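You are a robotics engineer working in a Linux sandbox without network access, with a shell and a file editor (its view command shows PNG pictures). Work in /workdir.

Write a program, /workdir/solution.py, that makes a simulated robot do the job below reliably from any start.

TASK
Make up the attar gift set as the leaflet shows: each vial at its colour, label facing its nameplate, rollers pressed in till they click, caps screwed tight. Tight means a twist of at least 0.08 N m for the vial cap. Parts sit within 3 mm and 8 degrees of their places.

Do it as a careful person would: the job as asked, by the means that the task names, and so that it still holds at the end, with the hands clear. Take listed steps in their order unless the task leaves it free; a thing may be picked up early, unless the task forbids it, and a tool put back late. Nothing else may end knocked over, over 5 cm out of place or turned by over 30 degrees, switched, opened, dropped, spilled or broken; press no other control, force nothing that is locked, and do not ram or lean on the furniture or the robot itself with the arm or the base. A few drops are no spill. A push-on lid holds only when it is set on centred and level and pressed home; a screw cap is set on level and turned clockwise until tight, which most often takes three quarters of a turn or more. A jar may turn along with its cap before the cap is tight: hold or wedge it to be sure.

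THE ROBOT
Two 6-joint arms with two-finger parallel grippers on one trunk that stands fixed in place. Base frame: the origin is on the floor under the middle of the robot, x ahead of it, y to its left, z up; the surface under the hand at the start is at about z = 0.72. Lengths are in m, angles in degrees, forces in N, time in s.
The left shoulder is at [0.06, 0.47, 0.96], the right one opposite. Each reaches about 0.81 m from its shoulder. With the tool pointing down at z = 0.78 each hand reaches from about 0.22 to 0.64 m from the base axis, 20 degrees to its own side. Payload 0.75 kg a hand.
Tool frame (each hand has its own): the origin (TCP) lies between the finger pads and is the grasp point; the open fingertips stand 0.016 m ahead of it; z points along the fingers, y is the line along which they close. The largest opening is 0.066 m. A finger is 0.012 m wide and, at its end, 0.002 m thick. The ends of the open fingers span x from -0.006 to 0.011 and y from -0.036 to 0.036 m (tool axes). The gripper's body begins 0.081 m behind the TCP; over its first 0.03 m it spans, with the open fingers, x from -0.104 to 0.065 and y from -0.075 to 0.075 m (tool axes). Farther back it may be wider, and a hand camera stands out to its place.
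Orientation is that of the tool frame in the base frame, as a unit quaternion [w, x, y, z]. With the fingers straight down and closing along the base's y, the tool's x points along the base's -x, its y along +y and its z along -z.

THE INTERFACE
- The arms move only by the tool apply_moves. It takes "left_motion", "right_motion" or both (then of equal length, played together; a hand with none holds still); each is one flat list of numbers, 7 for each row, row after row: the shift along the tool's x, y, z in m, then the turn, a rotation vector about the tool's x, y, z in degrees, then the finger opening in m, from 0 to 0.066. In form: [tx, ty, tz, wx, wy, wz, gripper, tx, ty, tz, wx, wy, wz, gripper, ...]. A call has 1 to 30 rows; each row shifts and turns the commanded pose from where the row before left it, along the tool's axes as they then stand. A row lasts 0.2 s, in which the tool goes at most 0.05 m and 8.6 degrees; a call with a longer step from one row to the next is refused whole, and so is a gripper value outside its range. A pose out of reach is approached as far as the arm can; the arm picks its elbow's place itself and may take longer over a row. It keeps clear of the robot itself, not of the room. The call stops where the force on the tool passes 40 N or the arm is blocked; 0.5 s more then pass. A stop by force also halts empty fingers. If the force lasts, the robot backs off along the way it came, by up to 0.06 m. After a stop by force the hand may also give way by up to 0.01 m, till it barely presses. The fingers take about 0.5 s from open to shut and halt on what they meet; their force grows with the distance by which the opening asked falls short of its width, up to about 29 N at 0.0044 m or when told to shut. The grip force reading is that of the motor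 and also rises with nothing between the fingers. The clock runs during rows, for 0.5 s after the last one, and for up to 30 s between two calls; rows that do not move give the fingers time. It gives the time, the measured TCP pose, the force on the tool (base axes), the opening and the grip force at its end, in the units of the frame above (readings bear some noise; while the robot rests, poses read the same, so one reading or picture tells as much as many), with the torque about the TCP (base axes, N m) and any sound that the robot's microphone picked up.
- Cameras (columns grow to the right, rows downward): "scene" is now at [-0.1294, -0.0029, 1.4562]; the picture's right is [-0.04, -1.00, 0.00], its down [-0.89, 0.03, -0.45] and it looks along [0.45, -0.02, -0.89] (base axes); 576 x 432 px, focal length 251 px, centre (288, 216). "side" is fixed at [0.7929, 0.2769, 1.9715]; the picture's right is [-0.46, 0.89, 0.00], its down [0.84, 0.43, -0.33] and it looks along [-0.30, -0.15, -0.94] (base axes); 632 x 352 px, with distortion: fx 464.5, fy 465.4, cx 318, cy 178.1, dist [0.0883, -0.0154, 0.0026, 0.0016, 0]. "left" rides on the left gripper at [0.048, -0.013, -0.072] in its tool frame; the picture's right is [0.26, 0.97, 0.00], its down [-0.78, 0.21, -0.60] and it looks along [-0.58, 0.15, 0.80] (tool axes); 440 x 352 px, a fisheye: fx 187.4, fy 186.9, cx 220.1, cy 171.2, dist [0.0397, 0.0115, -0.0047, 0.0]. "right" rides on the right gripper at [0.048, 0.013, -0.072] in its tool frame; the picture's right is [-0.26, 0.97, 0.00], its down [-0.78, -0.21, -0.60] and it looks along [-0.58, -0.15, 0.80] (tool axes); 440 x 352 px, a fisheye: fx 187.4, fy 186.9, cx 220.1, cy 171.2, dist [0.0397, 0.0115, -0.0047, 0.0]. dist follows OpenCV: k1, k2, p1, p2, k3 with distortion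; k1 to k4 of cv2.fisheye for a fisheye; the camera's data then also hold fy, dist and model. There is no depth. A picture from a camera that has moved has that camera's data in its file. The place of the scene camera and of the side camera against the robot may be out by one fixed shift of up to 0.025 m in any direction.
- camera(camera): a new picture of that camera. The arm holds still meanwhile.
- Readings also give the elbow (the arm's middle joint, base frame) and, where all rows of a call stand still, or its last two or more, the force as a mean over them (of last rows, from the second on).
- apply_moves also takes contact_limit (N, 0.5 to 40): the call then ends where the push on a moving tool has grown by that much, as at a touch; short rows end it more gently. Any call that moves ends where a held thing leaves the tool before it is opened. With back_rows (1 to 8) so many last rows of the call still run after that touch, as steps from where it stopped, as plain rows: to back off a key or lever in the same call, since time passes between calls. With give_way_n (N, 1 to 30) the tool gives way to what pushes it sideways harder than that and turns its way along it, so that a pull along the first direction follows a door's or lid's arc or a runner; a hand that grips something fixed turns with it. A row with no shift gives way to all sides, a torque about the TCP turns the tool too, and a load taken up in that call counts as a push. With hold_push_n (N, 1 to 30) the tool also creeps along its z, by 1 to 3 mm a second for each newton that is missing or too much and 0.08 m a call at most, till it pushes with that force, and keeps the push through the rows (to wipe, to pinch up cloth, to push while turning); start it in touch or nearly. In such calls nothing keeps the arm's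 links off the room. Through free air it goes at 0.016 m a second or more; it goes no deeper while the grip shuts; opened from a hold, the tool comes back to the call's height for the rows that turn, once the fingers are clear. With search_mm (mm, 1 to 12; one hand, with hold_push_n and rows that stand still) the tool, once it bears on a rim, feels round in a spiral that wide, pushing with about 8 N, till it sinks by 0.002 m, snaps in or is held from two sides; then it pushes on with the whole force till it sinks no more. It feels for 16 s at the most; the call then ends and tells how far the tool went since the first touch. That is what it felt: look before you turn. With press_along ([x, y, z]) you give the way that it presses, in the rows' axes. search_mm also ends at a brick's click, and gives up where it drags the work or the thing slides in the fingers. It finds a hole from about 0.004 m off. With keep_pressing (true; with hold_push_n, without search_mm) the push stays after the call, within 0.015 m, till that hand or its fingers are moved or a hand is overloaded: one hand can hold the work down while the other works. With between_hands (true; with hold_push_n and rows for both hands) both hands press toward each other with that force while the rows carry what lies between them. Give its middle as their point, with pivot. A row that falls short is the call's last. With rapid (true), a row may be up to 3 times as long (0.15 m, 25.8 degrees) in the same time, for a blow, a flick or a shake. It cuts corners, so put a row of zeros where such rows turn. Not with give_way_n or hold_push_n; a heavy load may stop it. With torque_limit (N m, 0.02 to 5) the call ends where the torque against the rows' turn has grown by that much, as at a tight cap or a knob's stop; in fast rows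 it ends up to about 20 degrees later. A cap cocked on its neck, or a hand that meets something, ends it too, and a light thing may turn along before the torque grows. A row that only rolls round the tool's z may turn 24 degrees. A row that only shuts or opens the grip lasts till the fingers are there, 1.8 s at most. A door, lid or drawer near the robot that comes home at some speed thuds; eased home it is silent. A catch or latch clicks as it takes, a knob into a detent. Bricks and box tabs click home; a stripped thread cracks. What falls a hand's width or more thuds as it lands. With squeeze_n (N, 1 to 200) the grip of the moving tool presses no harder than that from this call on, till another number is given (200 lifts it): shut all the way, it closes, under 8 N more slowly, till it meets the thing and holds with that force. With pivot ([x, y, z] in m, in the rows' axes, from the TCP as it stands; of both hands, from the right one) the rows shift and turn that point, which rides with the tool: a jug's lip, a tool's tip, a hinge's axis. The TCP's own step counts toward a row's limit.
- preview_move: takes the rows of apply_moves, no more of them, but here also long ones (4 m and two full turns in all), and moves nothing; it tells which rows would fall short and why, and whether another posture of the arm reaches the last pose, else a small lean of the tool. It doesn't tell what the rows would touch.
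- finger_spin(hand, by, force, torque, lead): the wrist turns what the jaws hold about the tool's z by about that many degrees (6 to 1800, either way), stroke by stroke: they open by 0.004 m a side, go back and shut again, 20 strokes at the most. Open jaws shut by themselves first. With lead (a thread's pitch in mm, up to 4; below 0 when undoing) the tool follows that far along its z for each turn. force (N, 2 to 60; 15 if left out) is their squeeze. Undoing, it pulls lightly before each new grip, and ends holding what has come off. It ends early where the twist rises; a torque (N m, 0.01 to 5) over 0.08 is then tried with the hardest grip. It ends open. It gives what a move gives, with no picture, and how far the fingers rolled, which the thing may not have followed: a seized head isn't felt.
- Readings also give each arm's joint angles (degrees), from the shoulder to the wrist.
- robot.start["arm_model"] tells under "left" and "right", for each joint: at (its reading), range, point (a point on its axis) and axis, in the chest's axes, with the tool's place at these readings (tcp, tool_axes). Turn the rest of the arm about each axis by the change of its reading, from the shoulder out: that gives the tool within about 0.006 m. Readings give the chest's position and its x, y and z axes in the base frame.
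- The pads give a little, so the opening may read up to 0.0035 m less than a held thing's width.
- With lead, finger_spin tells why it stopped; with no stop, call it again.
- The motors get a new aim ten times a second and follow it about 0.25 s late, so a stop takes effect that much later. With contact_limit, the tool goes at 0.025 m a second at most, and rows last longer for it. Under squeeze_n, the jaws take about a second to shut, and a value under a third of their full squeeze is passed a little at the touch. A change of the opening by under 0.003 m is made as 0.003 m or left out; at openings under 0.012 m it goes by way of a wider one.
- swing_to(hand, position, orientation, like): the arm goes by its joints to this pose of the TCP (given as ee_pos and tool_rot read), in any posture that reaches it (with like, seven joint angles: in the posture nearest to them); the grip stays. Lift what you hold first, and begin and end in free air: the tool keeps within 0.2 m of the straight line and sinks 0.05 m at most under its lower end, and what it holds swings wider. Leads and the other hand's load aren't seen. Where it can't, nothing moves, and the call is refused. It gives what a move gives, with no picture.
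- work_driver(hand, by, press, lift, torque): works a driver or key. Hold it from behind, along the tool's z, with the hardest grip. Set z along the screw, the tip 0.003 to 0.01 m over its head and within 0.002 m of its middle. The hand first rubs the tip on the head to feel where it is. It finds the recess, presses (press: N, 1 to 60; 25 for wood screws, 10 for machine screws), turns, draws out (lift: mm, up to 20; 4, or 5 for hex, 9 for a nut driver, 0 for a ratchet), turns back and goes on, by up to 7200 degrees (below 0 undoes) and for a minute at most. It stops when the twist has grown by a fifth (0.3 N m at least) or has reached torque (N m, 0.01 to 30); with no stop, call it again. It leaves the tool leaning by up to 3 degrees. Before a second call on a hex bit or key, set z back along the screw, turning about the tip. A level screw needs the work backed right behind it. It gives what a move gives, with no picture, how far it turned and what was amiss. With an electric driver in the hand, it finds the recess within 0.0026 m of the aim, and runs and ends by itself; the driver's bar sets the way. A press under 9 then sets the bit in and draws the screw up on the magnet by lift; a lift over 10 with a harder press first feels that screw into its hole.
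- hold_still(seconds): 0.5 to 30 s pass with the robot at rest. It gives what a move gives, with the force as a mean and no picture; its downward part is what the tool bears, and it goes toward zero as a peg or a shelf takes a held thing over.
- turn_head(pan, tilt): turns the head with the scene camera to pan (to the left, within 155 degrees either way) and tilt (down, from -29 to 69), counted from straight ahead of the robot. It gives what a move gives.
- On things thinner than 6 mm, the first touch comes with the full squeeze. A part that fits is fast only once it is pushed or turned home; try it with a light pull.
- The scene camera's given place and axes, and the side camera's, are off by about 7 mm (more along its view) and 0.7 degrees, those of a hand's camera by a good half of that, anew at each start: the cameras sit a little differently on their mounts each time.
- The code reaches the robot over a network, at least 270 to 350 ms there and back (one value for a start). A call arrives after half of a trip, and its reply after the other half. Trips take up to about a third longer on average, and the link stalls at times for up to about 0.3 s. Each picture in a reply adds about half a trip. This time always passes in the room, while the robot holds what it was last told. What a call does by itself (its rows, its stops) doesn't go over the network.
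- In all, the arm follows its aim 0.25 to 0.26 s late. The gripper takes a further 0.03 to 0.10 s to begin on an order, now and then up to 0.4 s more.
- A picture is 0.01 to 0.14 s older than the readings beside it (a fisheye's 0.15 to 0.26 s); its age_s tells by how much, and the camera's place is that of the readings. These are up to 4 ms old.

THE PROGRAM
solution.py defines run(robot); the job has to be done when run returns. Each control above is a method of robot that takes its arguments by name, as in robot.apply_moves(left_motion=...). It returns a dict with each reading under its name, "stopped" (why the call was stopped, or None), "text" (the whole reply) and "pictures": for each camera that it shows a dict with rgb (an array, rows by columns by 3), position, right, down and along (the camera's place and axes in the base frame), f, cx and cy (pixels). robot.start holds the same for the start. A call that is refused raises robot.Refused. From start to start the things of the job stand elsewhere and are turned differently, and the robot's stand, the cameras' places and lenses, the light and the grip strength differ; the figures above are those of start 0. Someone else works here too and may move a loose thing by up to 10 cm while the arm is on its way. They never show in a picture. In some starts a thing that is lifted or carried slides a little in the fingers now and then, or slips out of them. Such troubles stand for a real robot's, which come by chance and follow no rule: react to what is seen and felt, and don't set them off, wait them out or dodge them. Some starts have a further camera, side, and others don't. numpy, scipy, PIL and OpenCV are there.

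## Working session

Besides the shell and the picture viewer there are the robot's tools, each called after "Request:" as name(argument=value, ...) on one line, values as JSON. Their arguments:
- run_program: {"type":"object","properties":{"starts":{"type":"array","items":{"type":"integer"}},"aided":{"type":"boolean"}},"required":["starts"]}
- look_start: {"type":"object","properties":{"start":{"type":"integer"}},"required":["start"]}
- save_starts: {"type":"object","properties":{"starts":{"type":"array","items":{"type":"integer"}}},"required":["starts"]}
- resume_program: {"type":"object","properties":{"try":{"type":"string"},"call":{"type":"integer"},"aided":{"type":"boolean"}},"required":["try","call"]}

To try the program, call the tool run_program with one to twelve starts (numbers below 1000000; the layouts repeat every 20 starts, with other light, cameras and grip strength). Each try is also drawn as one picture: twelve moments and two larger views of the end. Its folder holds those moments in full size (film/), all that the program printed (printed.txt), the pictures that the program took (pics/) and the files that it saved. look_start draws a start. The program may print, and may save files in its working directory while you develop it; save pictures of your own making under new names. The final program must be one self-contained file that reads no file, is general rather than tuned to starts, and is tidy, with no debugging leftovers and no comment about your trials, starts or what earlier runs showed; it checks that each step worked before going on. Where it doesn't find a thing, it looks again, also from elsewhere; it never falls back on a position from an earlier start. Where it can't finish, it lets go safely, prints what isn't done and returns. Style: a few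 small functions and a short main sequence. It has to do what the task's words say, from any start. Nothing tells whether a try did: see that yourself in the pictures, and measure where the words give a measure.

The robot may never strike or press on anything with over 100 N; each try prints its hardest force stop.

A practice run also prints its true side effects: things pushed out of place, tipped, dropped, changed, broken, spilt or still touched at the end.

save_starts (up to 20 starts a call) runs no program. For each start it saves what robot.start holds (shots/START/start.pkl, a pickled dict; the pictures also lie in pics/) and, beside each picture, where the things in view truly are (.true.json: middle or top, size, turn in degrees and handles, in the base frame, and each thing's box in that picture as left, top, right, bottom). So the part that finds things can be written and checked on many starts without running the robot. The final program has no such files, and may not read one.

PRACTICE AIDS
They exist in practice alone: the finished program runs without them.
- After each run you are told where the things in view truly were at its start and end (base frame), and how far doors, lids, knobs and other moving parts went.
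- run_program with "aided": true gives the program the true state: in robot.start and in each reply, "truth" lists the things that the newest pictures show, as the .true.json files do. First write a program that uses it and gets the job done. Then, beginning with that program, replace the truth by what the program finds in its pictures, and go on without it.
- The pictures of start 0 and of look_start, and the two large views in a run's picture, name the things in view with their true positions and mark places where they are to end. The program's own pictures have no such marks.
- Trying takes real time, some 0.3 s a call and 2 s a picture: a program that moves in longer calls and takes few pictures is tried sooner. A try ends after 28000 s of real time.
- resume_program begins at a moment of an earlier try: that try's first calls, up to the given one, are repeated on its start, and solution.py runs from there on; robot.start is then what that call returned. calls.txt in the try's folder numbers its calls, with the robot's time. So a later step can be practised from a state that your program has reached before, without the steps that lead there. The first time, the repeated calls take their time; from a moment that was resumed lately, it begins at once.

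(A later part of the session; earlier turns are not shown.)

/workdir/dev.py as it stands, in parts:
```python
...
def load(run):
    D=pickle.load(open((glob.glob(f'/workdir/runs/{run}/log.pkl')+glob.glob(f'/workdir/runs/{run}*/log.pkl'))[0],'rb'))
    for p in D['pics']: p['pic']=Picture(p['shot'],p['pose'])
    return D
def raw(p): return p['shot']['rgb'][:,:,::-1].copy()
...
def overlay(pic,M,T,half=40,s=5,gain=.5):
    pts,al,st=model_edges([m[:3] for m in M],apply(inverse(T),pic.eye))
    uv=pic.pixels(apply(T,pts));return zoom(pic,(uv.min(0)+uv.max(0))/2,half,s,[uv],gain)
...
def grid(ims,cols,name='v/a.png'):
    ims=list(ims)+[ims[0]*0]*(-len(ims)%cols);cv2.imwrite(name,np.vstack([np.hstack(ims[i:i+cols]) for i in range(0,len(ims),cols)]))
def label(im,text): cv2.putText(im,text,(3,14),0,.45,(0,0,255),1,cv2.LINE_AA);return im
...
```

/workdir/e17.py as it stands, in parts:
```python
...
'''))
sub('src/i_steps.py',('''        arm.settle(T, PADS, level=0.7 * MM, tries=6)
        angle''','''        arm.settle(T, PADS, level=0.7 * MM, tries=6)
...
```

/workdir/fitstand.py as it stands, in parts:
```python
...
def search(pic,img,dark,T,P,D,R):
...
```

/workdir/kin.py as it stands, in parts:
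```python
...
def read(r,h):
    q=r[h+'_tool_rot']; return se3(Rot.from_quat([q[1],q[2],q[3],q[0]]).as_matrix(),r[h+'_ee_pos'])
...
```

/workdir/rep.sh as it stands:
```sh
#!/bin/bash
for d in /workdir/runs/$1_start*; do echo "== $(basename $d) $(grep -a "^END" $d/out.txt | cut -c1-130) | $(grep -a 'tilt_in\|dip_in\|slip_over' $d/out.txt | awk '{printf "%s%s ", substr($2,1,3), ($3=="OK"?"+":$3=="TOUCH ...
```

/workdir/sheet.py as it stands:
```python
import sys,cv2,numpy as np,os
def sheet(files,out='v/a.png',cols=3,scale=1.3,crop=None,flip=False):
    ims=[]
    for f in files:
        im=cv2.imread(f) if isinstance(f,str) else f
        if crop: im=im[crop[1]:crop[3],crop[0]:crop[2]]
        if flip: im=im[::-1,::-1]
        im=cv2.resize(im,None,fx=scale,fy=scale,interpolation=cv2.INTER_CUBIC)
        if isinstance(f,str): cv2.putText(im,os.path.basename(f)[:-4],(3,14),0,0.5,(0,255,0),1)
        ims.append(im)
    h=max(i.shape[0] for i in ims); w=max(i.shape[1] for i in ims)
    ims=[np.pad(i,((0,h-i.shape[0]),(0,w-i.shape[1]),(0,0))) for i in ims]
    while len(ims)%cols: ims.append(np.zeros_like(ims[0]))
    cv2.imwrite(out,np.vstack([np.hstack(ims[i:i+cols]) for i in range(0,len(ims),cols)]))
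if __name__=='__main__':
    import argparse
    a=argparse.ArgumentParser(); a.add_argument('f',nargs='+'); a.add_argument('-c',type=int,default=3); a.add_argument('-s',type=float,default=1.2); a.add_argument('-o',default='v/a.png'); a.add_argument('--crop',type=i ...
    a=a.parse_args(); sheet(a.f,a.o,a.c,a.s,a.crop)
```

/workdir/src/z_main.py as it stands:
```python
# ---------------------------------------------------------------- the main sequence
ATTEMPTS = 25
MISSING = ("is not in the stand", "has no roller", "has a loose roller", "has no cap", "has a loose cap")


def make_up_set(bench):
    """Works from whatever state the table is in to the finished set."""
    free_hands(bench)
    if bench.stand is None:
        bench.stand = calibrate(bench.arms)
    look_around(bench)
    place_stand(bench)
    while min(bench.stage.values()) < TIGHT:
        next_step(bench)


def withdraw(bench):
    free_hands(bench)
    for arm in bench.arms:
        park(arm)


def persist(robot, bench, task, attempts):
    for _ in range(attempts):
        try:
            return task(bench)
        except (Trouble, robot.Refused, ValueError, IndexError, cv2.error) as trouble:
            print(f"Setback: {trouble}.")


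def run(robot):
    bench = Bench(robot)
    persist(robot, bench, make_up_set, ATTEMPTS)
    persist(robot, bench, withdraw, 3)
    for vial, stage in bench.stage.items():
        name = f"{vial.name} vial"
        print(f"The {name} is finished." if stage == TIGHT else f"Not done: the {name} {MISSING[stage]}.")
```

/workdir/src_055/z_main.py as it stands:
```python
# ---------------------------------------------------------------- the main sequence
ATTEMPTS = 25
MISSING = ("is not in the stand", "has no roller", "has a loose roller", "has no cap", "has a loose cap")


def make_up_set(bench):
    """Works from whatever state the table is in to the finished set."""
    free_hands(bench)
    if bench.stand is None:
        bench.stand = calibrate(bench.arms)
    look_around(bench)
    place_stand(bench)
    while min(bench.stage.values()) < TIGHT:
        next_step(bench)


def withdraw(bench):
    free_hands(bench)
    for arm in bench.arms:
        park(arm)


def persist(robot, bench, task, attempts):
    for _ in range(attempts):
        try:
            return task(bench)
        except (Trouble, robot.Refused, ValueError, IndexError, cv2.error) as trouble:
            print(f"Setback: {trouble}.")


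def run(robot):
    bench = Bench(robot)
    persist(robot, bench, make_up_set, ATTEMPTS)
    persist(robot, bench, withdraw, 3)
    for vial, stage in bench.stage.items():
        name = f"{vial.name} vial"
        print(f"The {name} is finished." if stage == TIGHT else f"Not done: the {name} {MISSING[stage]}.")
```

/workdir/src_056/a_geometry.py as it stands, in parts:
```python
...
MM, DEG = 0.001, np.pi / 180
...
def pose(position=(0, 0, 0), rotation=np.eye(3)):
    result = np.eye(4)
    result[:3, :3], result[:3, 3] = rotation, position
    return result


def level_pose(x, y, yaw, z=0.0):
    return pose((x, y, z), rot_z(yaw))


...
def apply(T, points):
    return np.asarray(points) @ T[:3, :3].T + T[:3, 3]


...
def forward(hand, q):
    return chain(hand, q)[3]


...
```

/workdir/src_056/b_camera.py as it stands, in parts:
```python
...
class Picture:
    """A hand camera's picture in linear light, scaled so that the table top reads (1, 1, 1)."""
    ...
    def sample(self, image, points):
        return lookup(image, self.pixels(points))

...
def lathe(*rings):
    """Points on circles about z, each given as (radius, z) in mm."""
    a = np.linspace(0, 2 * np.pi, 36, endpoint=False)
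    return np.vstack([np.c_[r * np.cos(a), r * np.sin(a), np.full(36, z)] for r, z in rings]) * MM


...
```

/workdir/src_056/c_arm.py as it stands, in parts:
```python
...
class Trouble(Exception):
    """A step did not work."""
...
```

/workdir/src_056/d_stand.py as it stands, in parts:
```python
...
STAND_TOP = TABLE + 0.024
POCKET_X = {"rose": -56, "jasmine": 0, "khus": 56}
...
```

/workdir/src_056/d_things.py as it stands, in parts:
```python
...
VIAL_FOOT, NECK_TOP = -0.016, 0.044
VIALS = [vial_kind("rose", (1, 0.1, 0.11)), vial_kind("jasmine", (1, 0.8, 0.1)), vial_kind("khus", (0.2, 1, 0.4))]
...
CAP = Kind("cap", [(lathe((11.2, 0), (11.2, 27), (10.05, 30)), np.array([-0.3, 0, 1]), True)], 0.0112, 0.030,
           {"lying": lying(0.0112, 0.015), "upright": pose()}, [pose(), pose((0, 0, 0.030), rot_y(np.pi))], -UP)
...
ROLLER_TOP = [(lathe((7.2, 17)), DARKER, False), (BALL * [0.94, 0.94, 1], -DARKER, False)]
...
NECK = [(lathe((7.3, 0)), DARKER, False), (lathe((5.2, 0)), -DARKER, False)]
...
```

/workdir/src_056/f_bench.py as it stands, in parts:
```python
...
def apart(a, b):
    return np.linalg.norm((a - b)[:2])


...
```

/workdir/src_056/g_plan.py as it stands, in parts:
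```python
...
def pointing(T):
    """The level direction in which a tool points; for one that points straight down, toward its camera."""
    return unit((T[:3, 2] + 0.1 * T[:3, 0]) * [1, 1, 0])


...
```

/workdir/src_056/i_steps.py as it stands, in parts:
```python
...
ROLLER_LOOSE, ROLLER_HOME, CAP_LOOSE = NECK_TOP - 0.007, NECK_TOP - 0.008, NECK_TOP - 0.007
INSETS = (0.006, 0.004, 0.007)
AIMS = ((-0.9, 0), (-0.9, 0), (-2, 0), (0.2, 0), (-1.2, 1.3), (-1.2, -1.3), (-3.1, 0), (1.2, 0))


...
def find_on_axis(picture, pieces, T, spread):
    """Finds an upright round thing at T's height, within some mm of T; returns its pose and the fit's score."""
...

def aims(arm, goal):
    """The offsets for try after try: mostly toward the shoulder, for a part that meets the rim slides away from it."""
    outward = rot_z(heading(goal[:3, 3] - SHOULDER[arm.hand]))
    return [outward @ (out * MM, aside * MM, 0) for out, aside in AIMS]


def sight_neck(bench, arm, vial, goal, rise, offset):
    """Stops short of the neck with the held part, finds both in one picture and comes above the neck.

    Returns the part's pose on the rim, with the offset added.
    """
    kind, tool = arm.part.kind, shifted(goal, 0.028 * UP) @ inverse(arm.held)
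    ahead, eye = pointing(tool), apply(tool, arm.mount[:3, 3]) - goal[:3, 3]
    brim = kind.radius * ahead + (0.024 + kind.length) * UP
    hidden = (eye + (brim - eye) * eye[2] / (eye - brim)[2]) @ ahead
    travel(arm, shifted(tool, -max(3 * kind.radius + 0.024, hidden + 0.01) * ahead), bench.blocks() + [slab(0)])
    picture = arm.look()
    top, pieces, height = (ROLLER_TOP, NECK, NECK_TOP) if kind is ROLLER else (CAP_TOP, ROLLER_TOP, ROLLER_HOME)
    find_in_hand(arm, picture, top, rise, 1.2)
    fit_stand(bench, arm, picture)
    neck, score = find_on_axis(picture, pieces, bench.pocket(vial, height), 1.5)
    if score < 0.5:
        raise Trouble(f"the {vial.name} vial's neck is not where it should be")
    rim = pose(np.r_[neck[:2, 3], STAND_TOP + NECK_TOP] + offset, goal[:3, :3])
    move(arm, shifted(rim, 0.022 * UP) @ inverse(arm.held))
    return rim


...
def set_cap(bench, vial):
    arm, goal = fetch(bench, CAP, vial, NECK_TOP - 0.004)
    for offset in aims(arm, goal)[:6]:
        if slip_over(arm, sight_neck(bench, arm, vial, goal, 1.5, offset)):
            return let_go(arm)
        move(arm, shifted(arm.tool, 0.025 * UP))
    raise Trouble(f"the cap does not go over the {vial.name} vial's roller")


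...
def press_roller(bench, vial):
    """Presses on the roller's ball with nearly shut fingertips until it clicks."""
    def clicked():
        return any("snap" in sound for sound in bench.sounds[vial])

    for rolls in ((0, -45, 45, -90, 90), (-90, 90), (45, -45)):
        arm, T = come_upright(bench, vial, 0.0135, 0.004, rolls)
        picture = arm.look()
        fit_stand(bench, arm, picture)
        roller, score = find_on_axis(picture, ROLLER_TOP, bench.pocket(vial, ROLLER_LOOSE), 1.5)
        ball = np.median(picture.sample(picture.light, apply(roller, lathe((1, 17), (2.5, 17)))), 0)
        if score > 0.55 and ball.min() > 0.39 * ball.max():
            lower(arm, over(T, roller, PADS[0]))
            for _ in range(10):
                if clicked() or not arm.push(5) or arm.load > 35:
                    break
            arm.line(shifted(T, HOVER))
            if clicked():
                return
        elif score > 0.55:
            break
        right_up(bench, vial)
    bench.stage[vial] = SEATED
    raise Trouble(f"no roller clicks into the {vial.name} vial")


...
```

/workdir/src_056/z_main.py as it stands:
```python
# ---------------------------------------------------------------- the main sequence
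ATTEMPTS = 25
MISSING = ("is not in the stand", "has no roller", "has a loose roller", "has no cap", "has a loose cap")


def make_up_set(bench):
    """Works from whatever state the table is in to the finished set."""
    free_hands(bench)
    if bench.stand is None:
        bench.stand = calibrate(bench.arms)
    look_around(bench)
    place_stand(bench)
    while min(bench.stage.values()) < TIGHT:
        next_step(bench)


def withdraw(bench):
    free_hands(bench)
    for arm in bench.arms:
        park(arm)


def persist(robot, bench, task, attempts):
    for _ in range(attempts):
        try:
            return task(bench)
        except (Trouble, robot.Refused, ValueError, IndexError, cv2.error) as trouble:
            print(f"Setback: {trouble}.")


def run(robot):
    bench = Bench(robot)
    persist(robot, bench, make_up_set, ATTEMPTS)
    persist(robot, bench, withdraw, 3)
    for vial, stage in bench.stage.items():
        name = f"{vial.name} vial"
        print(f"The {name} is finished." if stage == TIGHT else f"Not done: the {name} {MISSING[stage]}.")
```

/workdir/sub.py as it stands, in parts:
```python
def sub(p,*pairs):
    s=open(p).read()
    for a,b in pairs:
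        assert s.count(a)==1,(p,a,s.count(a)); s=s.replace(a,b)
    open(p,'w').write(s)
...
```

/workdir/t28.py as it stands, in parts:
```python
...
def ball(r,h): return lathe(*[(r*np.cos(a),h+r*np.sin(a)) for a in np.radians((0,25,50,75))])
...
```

```bash
cd /workdir && cat > t84.py <<'E'
from dev import *
import re
rows=[]
for d in sorted(glob.glob('runs/05[0156]_start*')):
    txt=open(d+'/out.txt',errors='ignore').read().split('\n')
    want=[]
    for i,l in enumerate(txt):
        m=re.search(r'axis n(\d+) (roller|neck) score ([\d.]+)',l)
        if m and 'held' in txt[i-2]:
            s=re.search(r'est \[\s*([-\d.]+)\s+([-\d.]+).*?yaw (-?\d+)',txt[i-1])
            want.append((int(m[1]),m[2],float(m[3]),[float(s[k]) for k in (1,2,3)]))
    D=pickle.load(open(d+'/log.pkl','rb'))
    for n,what,score,(x,y,yaw) in want:
        p=[p for p in D['pics'] if p['n']==n][0]; pic=Picture(p['shot'],p['pose'])
        S=level_pose(x*MM,y*MM,yaw*DEG,STAND_TOP)
        tool=forward(p['hand'],p['readings']+D['cal'][p['hand']][0]); heldT=tool@p['held']
        Ps=[S@pose((POCKET_X[v.name]*MM,0,0)) for v in VIALS]
        a=pointing(tool); aim=int(np.argmin([abs(np.cross(a,(P-heldT)[:3,3])[2])+.05*apart(P[:,3],heldT[:,3]) for P in Ps]))
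        for k,P in enumerate(Ps):
            names=[t['name'] for t in p['truth'] if apart(np.array(t['centre']),P[:3,3])<.009 and .78<t['centre'][2]<.8]
            state='cap' if any('cap' in t for t in names) else 'roller' if any('plug' in t for t in names) else 'bare'
            c=np.median(pic.sample(pic.light,apply(P@pose((0,0,ROLLER_HOME)),lathe((3,10),(3,12)))),0)
            r=c.min()/max(c.max(),1e-6)
            sc=None
            if what=='neck' and state=='roller' and k!=aim: sc=find_on_axis(pic,NECK,P@pose((0,0,NECK_TOP)),1.5)[1]
            if what=='roller' and state=='cap' and k!=aim: sc=find_on_axis(pic,ROLLER_TOP,P@pose((0,0,ROLLER_HOME)),1.5)[1]
            rows.append((d[5:],n,what,k==aim,state,r,score if k==aim else sc))
pickle.dump(rows,open('v/t84.pkl','wb'))
for what in ('neck','roller'):
  for aim in (True,False):
    for state in ('bare','roller','cap'):
        R=[r for r in rows if r[2:5]==(what,aim,state)]
        if R:
            sc=[r[6] for r in R if r[6] is not None]
            print(what,aim,state,len(R),'ratio',np.percentile([r[5] for r in R],[0,2,10,50,90,98,100]),'score',np.percentile(sc,[0,2,10,50,90,98,100]) if sc else '')
E
OMP_NUM_THREADS=1 timeout 560 python3 t84.py
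```

```text
neck True bare 286 ratio [0.24 0.35 0.48 0.71 0.91 0.96 0.99] score [0.49 0.67 0.8  0.94 1.   1.   1.  ]
neck True roller 24 ratio [0.5  0.53 0.56 0.72 0.85 0.88 0.9 ] score [0.59 0.61 0.67 0.86 0.97 1.   1.  ]
neck False bare 351 ratio [0.09 0.36 0.53 0.75 0.96 0.99 1.  ] score 
neck False roller 269 ratio [0.48 0.56 0.67 0.82 0.93 0.95 0.99] score [0.   0.   0.26 0.39 0.53 0.79 1.  ]
roller True bare 3 ratio [0.01 0.01 0.02 0.06 0.68 0.8  0.84] score [0.75 0.75 0.76 0.81 0.83 0.83 0.83]
roller True roller 117 ratio [0.02 0.03 0.75 0.83 0.94 0.98 1.  ] score [0.31 0.46 0.74 0.91 1.   1.   1.  ]
roller True cap 8 ratio [0.02 0.02 0.02 0.03 0.06 0.06 0.06] score [0.33 0.4  0.68 0.88 0.94 0.96 0.97]
roller False bare 8 ratio [0.02 0.02 0.02 0.21 0.68 0.7  0.7 ] score 
roller False roller 132 ratio [0.06 0.17 0.56 0.82 0.89 0.95 1.  ] score 
roller False cap 116 ratio [0.01 0.01 0.01 0.02 0.11 0.68 0.72] score [0.14 0.16 0.19 0.29 0.41 0.48 0.52]
```

```bash
cd /workdir && cat > e18.py <<'E'
from sub import *
sub('src/i_steps.py',('''def aims(arm, goal):''','''def shows_gold(picture, points):
    colour = np.median(picture.sample(picture.light, points), 0)
    return colour.min() <= 0.39 * colour.max()


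def aims(arm, goal):'''),
('''    Returns the part's pose on the rim, with the offset added.
''','''    Returns the part's pose on the rim, with the offset added. A white roller may be faint against a bright table.
'''),
('''    if score < 0.5:
        raise Trouble(f"the {vial.name} vial's neck''','''    bare_roller = kind is CAP and not shows_gold(picture, apply(neck, lathe((3, 12))))
    if score < (0.2 if bare_roller else 0.5):
        raise Trouble(f"the {vial.name} vial's neck'''),
('''        ball = np.median(picture.sample(picture.light, apply(roller, lathe((1, 17), (2.5, 17)))), 0)
        if score > 0.55 and ball.min() > 0.39 * ball.max():
''','''        if score > 0.55 and not shows_gold(picture, apply(roller, lathe((1, 17), (2.5, 17)))):
'''))
E
python3 e18.py && ./dbuild.sh && grep -a -v "^ *n[0-9]\|turned n" runs/056_start105/out.txt | sed -n '/CHECKPOINT 111/,/CHECKPOINT 2/p' | cut -c1-170 | head -40
```

```text
CHECKPOINT 111 call 197 t 420.7
   inspected(3, True) roller n204 est [606.71 168.65 727.21] tilt 90 yaw 151 true-est [-2.71 -4.65 -0.21] tilt 90 yaw -30.0
PLAN roller left final pitch 65 cost 1.5  [0.62 0.16 0.73] [ 0.36 -0.03  0.78] cam z -0.42 0.91
   again 0.65 [-0.22 -1.14 -0.24]
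   held roller n217 est [396.88  13.94 820.83] tilt 2 yaw -130 true-est [-2.88 -1.94  1.17] tilt 1 yaw 49.0
   fit(1.00 72 moved 11.7) stand n217 est [349.36  15.32 732.  ] tilt 0 yaw 99 true-est [-2.36 -2.32  0.  ] tilt 0 yaw 98.0
   axis n217 neck score 0.97 [ 0.35 -0.51]
    dip_in roller TOUCH n226 calls 8 depth 0.5 ahead 0.8 left 1.8 Fz 6.2
   held roller n229 est [400.99  14.74 830.44] tilt 2 yaw -130 true-est [-3.99 -1.74  0.56] tilt 2 yaw 49.0
   fit(1.00 50 moved 0.3) stand n229 est [349.59  15.19 732.  ] tilt 0 yaw 99 true-est [-2.59 -2.19  0.  ] tilt 0 yaw 98.0
   axis n229 neck score 0.94 [ 0.65 -0.42]
    dip_in roller OK n234 calls 4 depth 4.7 ahead -0.2 left 0.8 Fz 2.8
   released roller n239 est [359.39 -40.16 793.84] tilt 0 yaw -129 true-est [-4.39 -1.84 -1.84] tilt 0 yaw 40.0
CHECKPOINT 211 call 240 t 528.9
```

```bash
cd /workdir && grep -a -v "^ *n[0-9]\|turned n" runs/056_start105/out.txt | sed -n '/CHECKPOINT 311/,/CHECKPOINT 333/p' | cut -c1-150 | grep -v "fit(\|axis\|held\|dip_in" | head -40; cat > t83.py <<'E'
from dev import *
D=pickle.load(open('runs/056_start105/log.pkl','rb'))
ims=[label(raw(q),str(q['n'])) for q in D['pics'] if 258<q['n']<=274 or 335<q['n']<=341 or 374<q['n']<=378]
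grid(ims[:12],3)
E
OMP_NUM_THREADS=1 python3 t83.py
```

```text
CHECKPOINT 311 call 254 t 555.9
   inspected(3, True) roller n261 est [524.58 264.22 727.12] tilt 90 yaw 96 true-est [-1.58 -4.22 -0.12] tilt 90 yaw -174.0
SWEEP roller [0.52 0.26 0.73] shift [-71.57 -35.75   0.  ] left z [-0. -0. -1.]
TROUBLE n274 the roller is not where it was seen
Setback: the roller is not where it was seen.
survey ['cap 1.86 [0.47 0.27]', 'cap 1.78 [0.46 0.34]', 'cap 1.56 [0.6 0.4]', 'roller 1.50 [0.52 0.26]', 'roller 1.41 [0.31 0.32]', 'cap 1.09 [ 0.59 -
PLAN stand left final pitch 0 cost 0.5  [0.35 0.02 0.74] [ 0.36 -0.02  0.74] cam z 0.00 0.00
   inspected(3, True) roller n327 est [524.47 264.52 726.7 ] tilt 90 yaw 98 true-est [-1.47 -4.52  0.3 ] tilt 90 yaw -174.0
SWEEP roller [0.52 0.26 0.73] shift [-70.93 -37.     0.  ] left z [ 0. -0. -1.]
TROUBLE n341 the roller is not where it was seen
Setback: the roller is not where it was seen.
survey ['cap 1.87 [0.46 0.34]', 'cap 1.75 [0.47 0.27]', 'roller 1.49 [0.31 0.32]', 'cap 1.49 [0.6 0.4]', 'roller 1.33 [0.48 0.26]', 'roller 1.33 [ 0.5
TROUBLE n378 the roller is not where it was seen
Setback: the roller is not where it was seen.
survey ['cap 1.72 [0.46 0.27]', 'cap 1.69 [0.46 0.35]', 'cap 1.56 [0.6 0.4]', 'roller 1.51 [0.33 0.25]', 'roller 1.42 [0.48 0.26]', 'roller 1.04 [0.29
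PLAN stand left final pitch 0 cost 0.6  [ 0.36 -0.01  0.74] [ 0.36 -0.03  0.74] cam z 0.00 0.00
   inspected(3, True) roller n432 est [334.83 255.42 726.71] tilt 90 yaw 124 true-est [-0.83 -2.42  0.29] tilt 90 yaw -148.0
PLAN roller left stage pitch 90 cost 4.6  [0.34 0.25 0.73] [0.32 0.17 0.73] cam z -0.00 0.00
   again 0.72 [-0.82 -0.41 -0.11]
   released roller n454 est [330.62 180.45 726.22] tilt 90 yaw 30 true-est [-1.62 -3.45  0.78] tilt 90 yaw 120.0
   inspected(3, True) roller n460 est [330.45 178.44 726.52] tilt 90 yaw 33 true-est [-1.45 -1.44  0.48] tilt 90 yaw 120.0
PLAN roller left final pitch 55 cost 0.4  [0.32 0.17 0.73] [0.36 0.02 0.78] cam z -0.57 0.82
   again 0.54 [-0.9  -0.67 -0.35]
   released roller n492 est [362.74  24.86 792.35] tilt 0 yaw -136 true-est [-2.74 -2.86 -0.35] tilt 0 yaw -10.0
CHECKPOINT 312 call 493 t 1086.5
  [501] ['heard: snap']
CHECKPOINT 313 call 503 t 1103.7
   inspected(3, True) roller n509 est [483.27 261.37 726.89] tilt 90 yaw 78 true-est [-1.27 -3.37  0.11] tilt 90 yaw -12.0
PLAN roller left stage pitch 90 cost 11.4 ends [0.48 0.25 0.73] [0.44 0.17 0.73] cam z 0.26 -0.00
   again 0.69 [ 0.11 -0.31 -0.04]
   released roller n525 est [450.2  181.79 726.42] tilt 90 yaw 30 true-est [-4.2  -0.79  0.58] tilt 90 yaw -45.0
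   inspected(3, True) roller n531 est [447.38 184.15 726.9 ] tilt 90 yaw 48 true-est [-1.38 -3.15  0.1 ] tilt 90 yaw -45.0
PLAN roller left final pitch 55 cost 1.1  [0.44 0.18 0.73] [ 0.36 -0.03  0.78] cam z -0.57 0.82
   again 0.45 [ 0.07 -0.6  -0.23]
   released roller n565 est [361.56 -30.74 792.  ] tilt 0 yaw -92 true-est [-3.56 -3.26  0.  ] tilt 0 yaw 121.0
CHECKPOINT 323 call 566 t 1264.2
  [579] ['heard: snap']
CHECKPOINT 333 call 581 t 1291.8
```

View /workdir/v/a.png

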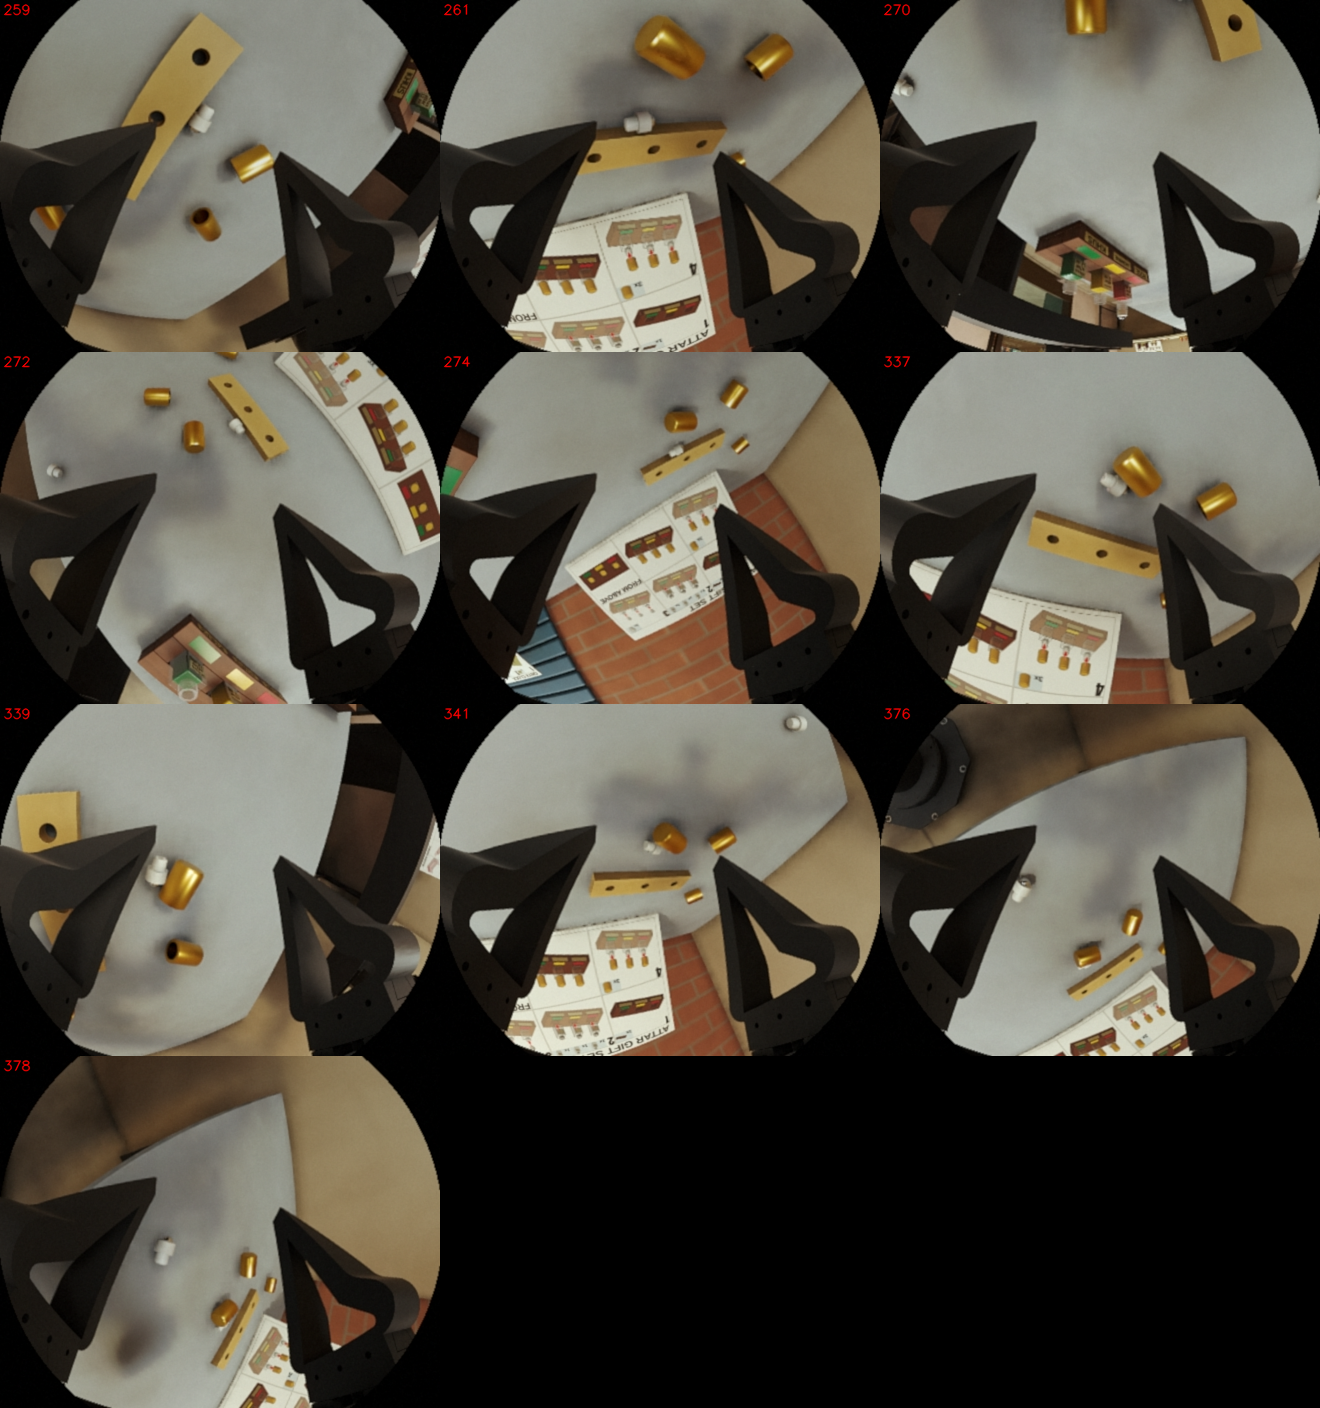

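Request:
run_program(starts=[96,101], aided=true)

```text
start 96: the program ran to its end; ended at 3132 s after 1429 calls; force stops 0; side effects: none; picture: runs/057_start96/film.png
truly, at the start (base frame, m): attar gift stand middle [0.447, 0.012, 0.732], turned -91.0 degrees; rose attar vial middle [0.481, -0.28, 0.75], turned -7.0 degrees; jasmine attar vial middle [0.558, -0.109, 0.75], turned -43.0 degrees; khus attar vial middle [0.431, -0.141, 0.75], turned 34.0 degrees; roller plug middle [0.37, -0.059, 0.727], turned 133.0 degrees; vial cap middle [0.338, 0.062, 0.731], turned 37.0 degrees; vial cap middle [0.421, 0.152, 0.731], turned 148.0 degrees; vial cap middle [0.436, 0.306, 0.731], turned 31.0 degrees; leaflet middle [0.717, 0.007, 0.853], turned -89.0 degrees; new dial middle [0.49, -0.49, 0.727], turned -90.0 degrees
truly, at the end (base frame, m): attar gift stand middle [0.298, -0.062, 0.732], turned -96.0 degrees; rose attar vial middle [0.304, -0.007, 0.758], turned -98.0 degrees; jasmine attar vial middle [0.298, -0.062, 0.758], turned -98.0 degrees; khus attar vial middle [0.292, -0.118, 0.758], turned -96.0 degrees; vial cap middle [0.298, -0.062, 0.791], turned -175.0 degrees; vial cap middle [0.304, -0.007, 0.791], turned -167.0 degrees; vial cap middle [0.292, -0.118, 0.792], turned 118.0 degrees; new dial middle [0.49, -0.49, 0.727], turned -90.0 degrees; knurled dome nut middle [0.42, -0.74, 0.784], turned -90.0 degrees; minute hand middle [0.439, -0.74, 0.774], turned -90.0 degrees; hour hand middle [0.432, -0.74, 0.765], turned -90.0 degrees; knurled ring nut middle [0.42, -0.74, 0.757], turned -90.0 degrees; stained dial middle [0.42, -0.74, 0.757], turned -90.0 degrees; onyx clock case middle [0.414, -0.74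, 0.752], turned -90.0 degrees
58, 791, 791, 792]
[5, 5, 5] troubles 3

start 101: the program ran to its end; ended at 1971 s after 889 calls; force stops 0; side effects: none; picture: runs/057_start101/film.png
truly, at the start (base frame, m): attar gift stand middle [0.475, 0.044, 0.732], turned -45.0 degrees; rose attar vial middle [0.51, -0.096, 0.75], turned -142.0 degrees; jasmine attar vial middle [0.462, -0.224, 0.75], turned -19.0 degrees; khus attar vial middle [0.478, -0.174, 0.75], turned 129.0 degrees; roller plug middle [0.6, 0.071, 0.727], turned -115.0 degrees; vial cap middle [0.272, 0.041, 0.731], turned 58.0 degrees; roller plug middle [0.572, 0.205, 0.727], turned -78.0 degrees; vial cap middle [0.306, 0.203, 0.731], turned 168.0 degrees; roller plug middle [0.372, 0.171, 0.727], turned 130.0 degrees; vial cap middle [0.368, 0.337, 0.731], turned 107.0 degrees
truly, at the end (base frame, m): attar gift stand middle [0.342, -0.05, 0.732], turned -1.0 degrees; rose attar vial middle [0.286, -0.05, 0.758], turned 0.0 degrees; jasmine attar vial middle [0.341, -0.05, 0.758], turned 0.0 degrees; khus attar vial middle [0.397, -0.051, 0.758], turned -2.0 degrees; vial cap middle [0.397, -0.051, 0.791], turned -76.0 degrees; vial cap middle [0.341, -0.05, 0.791], turned -120.0 degrees; vial cap middle [0.286, -0.05, 0.791], turned -119.0 degrees; new dial middle [0.49, -0.49, 0.727], turned -90.0 degrees; knurled dome nut middle [0.42, -0.74, 0.784], turned -90.0 degrees; minute hand middle [0.439, -0.74, 0.774], turned -90.0 degrees; hour hand middle [0.432, -0.74, 0.765], turned -90.0 degrees; knurled ring nut middle [0.42, -0.74, 0.757], turned -90.0 degrees; stained dial middle [0.42, -0.74, 0.757], turned -90.0 degrees; onyx clock case middle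 [0.414, -0.74, 0.752], turned -90.0 degrees
91, 791, 791, 791]
[5, 5, 5] troubles 1
```

```bash
cd /workdir && ./rep.sh 057; grep -a "axis n.* \(neck\|roller\) score 0.[0-5]" runs/057_start*/out.txt
```

```text
== 057_start101 END [5, 5, 5] troubles 1 yaws [1, 1, -1] z [758, 758, 758, 791, 791, 791, 791, 791, 791] | ros+ jas+ khu+ rol. rol+ rol. rol+ rol. rol+ cap+ cap+ cap+ | turns 150 149 149 150 150 149 1 2 150 150 150 150 150 145 2 149 149 150 150 150 149 11 7 
TROUBLE n368 no loose roller is in sight
== 057_start96 END [5, 5, 5] troubles 3 yaws [-2, -2, 0] z [758, 758, 758, 791, 791, 792] | jas+ khu+ ros+ rol. rol- rol- rol- rol- rol- rol- rol- rol+ rol. rol- rol- rol- rol- rol- rol- rol- rol+ rol. rol- rol- rol- rol- rol- rol- rol- rol+ cap+ cap+ cap+ | turns 149 149 150 150 150 149 22 17 150 150 150 150 150 148 2 26 150 149 150 150 150 143 11 
TROUBLE n140 the rose has shifted in the fingers
TROUBLE n687 the roller is not where it was seen
TROUBLE n1260 the stand is not where it was seen
runs/057_start101/out.txt:   axis n533 roller score 0.51 [-0.41  0.02]
runs/057_start101/out.txt:   axis n644 roller score 0.54 [0.09 0.02]
runs/057_start101/out.txt:   axis n775 roller score 0.44 [0.71 1.16]
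```

```bash
cd /workdir && grep -a "calibrated\|PLAN roller\|dip_in\|axis.*neck" runs/057_start96/out.txt | cut -c1-230 | head -50; grep -a "PLAN roller\|dip_in" runs/055_start96/out.txt | cut -c1-130; grep -n "dip_in" -B1 -A14 harness.py | head -60
```

```text
calibrated n44 [(array([ 0.5 , -0.12,  0.16, -1.18,  0.64,  1.7 ]), array([ 2.59, -3.33, -4.57, -0.23,  0.09,  0.16])), (array([ 0.12, -0.22,  0.17, -0.26,  0.26, -0.83]), array([ 4.46,  4.84, -5.73, -0.34,  0.79,  0.45]))]
PLAN roller left stage pitch 105 cost 6.1  [0.51 0.06 0.73] [0.39 0.01 0.73] cam z -0.26 -0.26
PLAN roller right final pitch 55 cost 0.4  [0.39 0.01 0.73] [ 0.29 -0.02  0.78] cam z -0.57 0.82
   axis n443 neck score 0.97 [0.41 1.01]
    dip_in roller TOUCH n452 calls 8 depth -0.4 ahead -0.2 left -1.8 Fz 9.9
   axis n455 neck score 1.00 [0.66 0.98]
    dip_in roller MISSED n460 calls 4 depth 0.4 ahead 0.3 left -0.4 Fz 7.5
   axis n463 neck score 1.00 [0.85 0.85]
    dip_in roller MISSED n472 calls 8 depth -0.1 ahead -0.1 left -0.6 Fz 9.3
   axis n475 neck score 0.97 [0.56 1.07]
    dip_in roller MISSED n480 calls 4 depth 0.1 ahead 0.4 left -1.1 Fz 8.9
   axis n483 neck score 1.00 [0.71 1.2 ]
    dip_in roller MISSED n489 calls 5 depth 0.0 ahead 0.9 left -1.1 Fz 9.8
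   axis n492 neck score 1.00 [0.52 0.6 ]
    dip_in roller MISSED n499 calls 6 depth -0.5 ahead 0.5 left -1.2 Fz 7.5
   axis n502 neck score 0.97 [0.92 0.81]
    dip_in roller MISSED n511 calls 8 depth 0.2 ahead -0.1 left -0.5 Fz 7.6
   axis n514 neck score 0.97 [1.07 0.91]
    dip_in roller MISSED n520 calls 5 depth 0.2 ahead 0.7 left -1.6 Fz 9.2
   axis n523 neck score 0.95 [0.48 1.19]
    dip_in roller OK n529 calls 5 depth 6.5 ahead -0.3 left 0.8 Fz 2.1
PLAN roller right final pitch 55 cost 0.3  [ 0.36 -0.05  0.73] [ 0.29 -0.07  0.78] cam z -0.57 0.82
   axis n573 neck score 0.97 [0.48 0.92]
    dip_in roller TOUCH n582 calls 8 depth -0.2 ahead 0.8 left -0.1 Fz 11.4
   axis n585 neck score 0.97 [0.69 1.01]
    dip_in roller MISSED n592 calls 6 depth 0.3 ahead 0.0 left -0.0 Fz 11.6
   axis n595 neck score 0.95 [0.8  0.74]
    dip_in roller MISSED n602 calls 6 depth -0.2 ahead -0.5 left -0.3 Fz 11.7
   axis n605 neck score 0.92 [0.87 0.85]
    dip_in roller MISSED n610 calls 4 depth -0.1 ahead -0.0 left 0.3 Fz 10.5
   axis n613 neck score 0.97 [0.72 0.93]
    dip_in roller MISSED n622 calls 8 depth 0.2 ahead 0.8 left 0.5 Fz 11.1
   axis n625 neck score 1.00 [0.91 1.13]
    dip_in roller MISSED n632 calls 6 depth -0.1 ahead 0.1 left -0.5 Fz 11.3
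   axis n635 neck score 0.95 [1.09 0.74]
    dip_in roller MISSED n640 calls 4 depth -0.1 ahead 0.1 left -1.5 Fz 11.8
   axis n643 neck score 0.98 [0.73 0.32]
    dip_in roller MISSED n652 calls 8 depth -0.1 ahead -0.3 left -1.0 Fz 11.6
   axis n655 neck score 0.90 [0.67 0.33]
    dip_in roller OK n660 calls 4 depth 5.7 ahead 0.8 left 0.9 Fz 2.8
PLAN roller left stage pitch 75 cost 4.7  [0.59 0.38 0.72] [0.46 0.07 0.73] cam z -0.07 0.26
PLAN roller right final pitch 55 cost 0.3  [0.46 0.06 0.73] [ 0.29 -0.13  0.78] cam z -0.57 0.82
   axis n799 neck score 0.95 [0.89 0.98]
    dip_in roller TOUCH n808 calls 8 depth -0.3 ahead 1.1 left 1.3 Fz 14.3
   axis n811 neck score 1.00 [1.28 1.25]
    dip_in roller MISSED n817 calls 5 depth -1.2 ahead -0.4 left -0.0 Fz 12.9
   axis n820 neck score 0.95 [1.15 1.14]
    dip_in roller MISSED n827 calls 6 depth 0.2 ahead -0.4 left -0.5 Fz 11.5
   axis n830 neck score 1.00 [1.02 1.3 ]
    dip_in roller MISSED n839 calls 8 depth -0.1 ahead -0.6 left 0.6 Fz 12.2
PLAN roller left stage pitch 105 cost 6.3  [0.51 0.06 0.73] [0.33 0.11 0.73] cam z -0.26 -0.26
PLAN roller left final pitch 55 cost 0.4  [0.32 0.11 0.73] [ 0.29 -0.    0.78] cam z -0.57 0.82
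    dip_in roller TOUCH n510 calls 5 depth -1.9 ahead 1.2 left 2.6 Fz 11.5
    dip_in roller MISSED n521 calls 7 depth -0.3 ahead 0.8 left 1.2 Fz 8.3
    dip_in roller MISSED n533 calls 8 depth -0.1 ahead 0.1 left 1.1 Fz 8.1
    dip_in roller MISSED n542 calls 5 depth 0.2 ahead 0.5 left 0.6 Fz 7.1
    dip_in roller OK n552 calls 6 depth 2.8 ahead 0.5 left 0.7 Fz 6.5
PLAN roller right final pitch 55 cost 0.3  [ 0.36 -0.05  0.73] [ 0.29 -0.05  0.78] cam z -0.57 0.82
    dip_in roller TOUCH n601 calls 8 depth 0.6 ahead -0.9 left -2.0 Fz 9.3
    dip_in roller OK n612 calls 7 depth 5.1 ahead -0.5 left -0.7 Fz 4.5
PLAN roller left stage pitch 120 cost 10.2  [0.59 0.38 0.73] [0.46 0.07 0.73] cam z -0.50 -0.50
PLAN roller right final pitch 65 cost 0.7  [0.46 0.07 0.73] [ 0.29 -0.1   0.78] cam z -0.42 0.91
    dip_in roller TOUCH n695 calls 5 depth -0.1 ahead -0.5 left -1.5 Fz 12.8
    dip_in roller OK n706 calls 7 depth 6.0 ahead -0.5 left -1.0 Fz 3.4
164-aimed('tilt_in'); aimed('slip_over')
165:_dip = dip_in
166:def dip_in(arm, rim):
167-    n = arm.robot.n; d = _dip(arm, rim); e = (arm.tool @ arm.held - rim)[:2, 3] * 1e3; a = unit(arm.tool[:3, 2] * [1, 1, 0])[:2]
168:    print('    dip_in roller', 'TOUCH' if sys._getframe(1).f_locals['count'] == 0 else 'OK' if d > .0028 else 'MISSED', 'n%d calls %d depth %.1f ahead %.1f left %.1f' % (arm.robot.n, arm.robot.n - n, d * 1e3, e @ a, e @ [-a[1], a[0]]), 'Fz', arm.reply[arm.hand + '_contact_force'][2])
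169-    return d
170-def show_turn(r, bench, arm, *a):
171-    c, v, s = (truth_of(n, arm.tool[:3, 3]) or {} for n in ('vial cap', 'attar vial', 'stand'))
172-    print('   turned n%d %.0f' % (arm.robot.n, r / DEG), 'before: cap', c.get('centre'), c.get('yaw'), c.get('tilt'), 'vial', v.get('centre'), v.get('yaw'), 'stand', s.get('centre'), s.get('yaw'), 'tool', arm.tool[:3, 3] * 1e3)
173-spy('turn_cap', show_turn)
174-def work(bench, extra, until=TIGHT, lost=False, most=20):
175-    troubles = 0
176-    while min(bench.stage.values()) < until and troubles < most:
177-        try:
178-            if lost: free_hands(bench); look_around(bench); print('survey', ['%s %.2f %s' % (p.kind.name, p.score, p.middle[:2]) for p in bench.parts])
179-            if lost or not any(bench.stage.values()): place_stand(bench)
180-            lost = False; next_step(bench)
181-            checkpoint(bench, extra, ''.join(map(str, bench.stage.values())))
182-        except Trouble as e:
```

```bash
cd /workdir && cat > t85.py <<'E'
import glob,re,collections
C=collections.defaultdict(collections.Counter)
for d in sorted(glob.glob('runs/04[4-7]_start*')+glob.glob('runs/05[01567]_start*')):
    try: txt=open(d+'/out.txt',errors='ignore').read().split('\n')
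    except: continue
    hand=None;k=0
    for l in txt:
        m=re.search(r'PLAN roller (\w+) final pitch (\d+)',l)
        if m:
            if k: C[hand]['fail%d'%k]+=1
            hand=m[1];k=0
        if 'dip_in roller MISSED' in l: k+=1
        if 'dip_in roller OK' in l:
            C[hand][k]+=1
            if k>2: print(d,hand,k,l.split('depth')[1])
            k=0
for h in C: print(h,sorted(C[h].items(),key=str))
E
python3 t85.py; cat > t83.py <<'E'
from dev import *
D=load('057_start96')
ims=[]
for q in D['pics']:
    if q['n'] in (455,523,585,655):
        tool=forward(q['hand'],q['readings']+D['cal'][q['hand']][0]); T=tool@q['held']
        ims.append(label(overlay(q['pic'],ROLLER_TOP,T,half=50,s=5,gain=.35),str(q['n'])))
grid(ims,2)
E
OMP_NUM_THREADS=1 python3 t83.py
```

```text
runs/046_start50 left 7  5.3 ahead 0.5 left 0.1 Fz 3.5
runs/046_start53 left 3  4.8 ahead 0.2 left -0.6 Fz 4.0
runs/046_start54 left 5  5.1 ahead -0.9 left 0.2 Fz 4.0
runs/046_start55 left 3  6.5 ahead 0.3 left -0.9 Fz 2.8
runs/046_start56 right 3  5.6 ahead 0.8 left -0.0 Fz 3.3
runs/050_start76 right 3  5.3 ahead 0.4 left 0.5 Fz 3.5
runs/050_start76 right 3  4.9 ahead 0.1 left -0.0 Fz 4.4
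runs/051_start89 left 4  5.7 ahead 0.4 left 0.1 Fz 3.6
runs/055_start96 left 3  2.8 ahead 0.5 left 0.7 Fz 6.5
runs/056_start107 left 5  5.9 ahead 0.1 left -0.7 Fz 3.1
runs/057_start96 right 7  6.5 ahead -0.3 left 0.8 Fz 2.1
runs/057_start96 right 7  5.7 ahead 0.8 left 0.9 Fz 2.8
runs/057_start96 right 7  6.1 ahead -0.0 left 0.7 Fz 3.6
left [('fail8', 2), (0, 120), (1, 25), (2, 4), (3, 3), (4, 1), (5, 2), (7, 1)]
right [('fail1', 1), (0, 22), (1, 2), (2, 1), (3, 3), (7, 3)]
```

View /workdir/v/a.png

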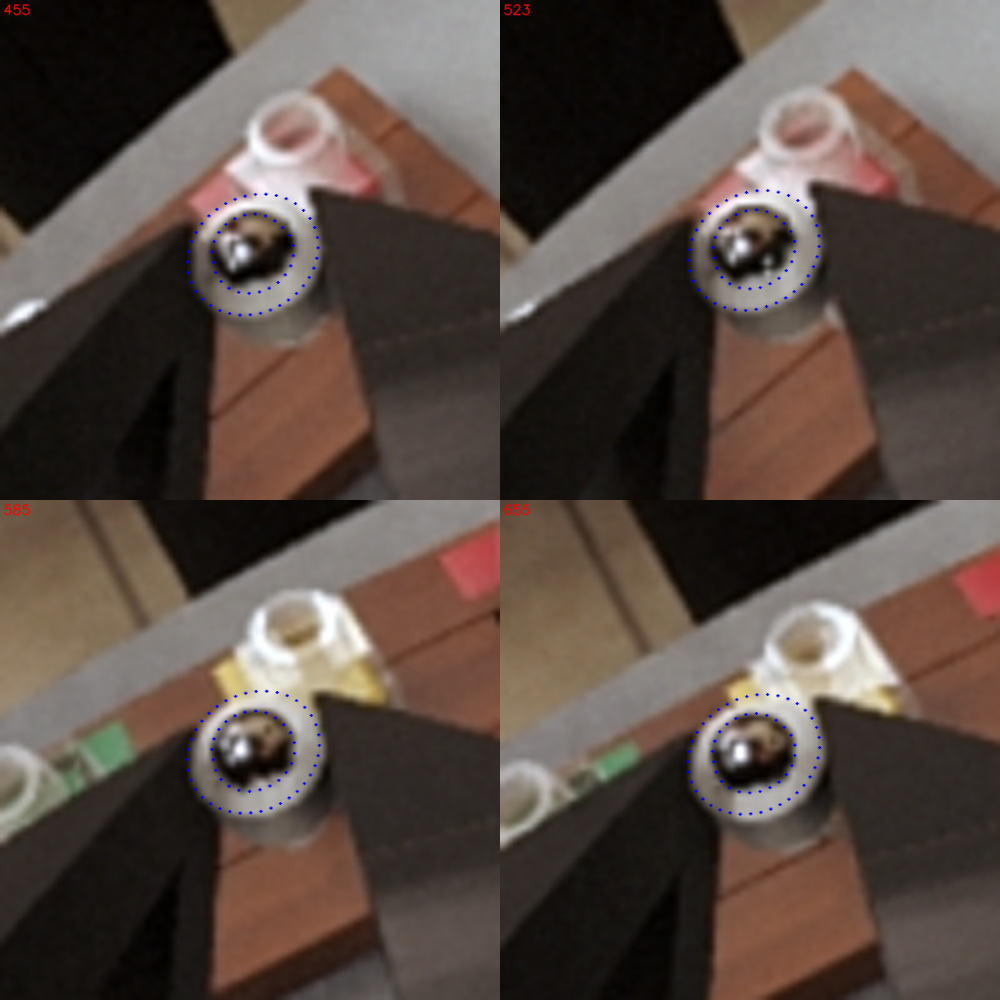

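```bash
cd /workdir && cat > e19.py <<'E'
from sub import *
sub('src/i_steps.py',('''AIMS = ((-0.9, 0), (-0.9, 0), (-2, 0), (0.2, 0), (-1.2, 1.3), (-1.2, -1.3), (-3.1, 0), (1.2, 0))
''','''AIMS = ((-0.9, 0), (-0.9, 0), (0.2, 0), (-2, 0), (1.2, 0), (-1.2, -1.3), (-1.2, 1.3), (2.3, 0), (0.6, -1.3), (0.6, 1.3),
        (-3.1, 0))
'''),('aims(arm, goal)[:6]','aims(arm, goal)[:7]'),
('try after try: mostly toward the shoulder','try after try: first toward the shoulder'))
E
python3 e19.py && ./build.sh src/z_main.py && rm -rf src_058 && cp -r src src_058 && cp solution.py v/solution_058.py && awk 'length>120' solution.py | wc -l && wc -l solution.py && grep -n "open(\|pickle\|truth\|import \|print(" solution.py; python3 -m pyflakes solution.py 2>&1 | head
```

```text
0
1960 solution.py
2:import copy
3:import itertools
4:from dataclasses import dataclass, replace
6:import cv2
7:import numpy as np
8:from scipy.optimize import least_squares
9:from scipy.spatial.transform import Rotation
10:from scipy.stats import theilslopes
1951:            print(f"Setback: {trouble}.")
1960:        print(f"The {name} is finished." if stage == TIGHT else f"Not done: the {name} {MISSING[stage]}.")
python3.13: No module named pyflakes
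```

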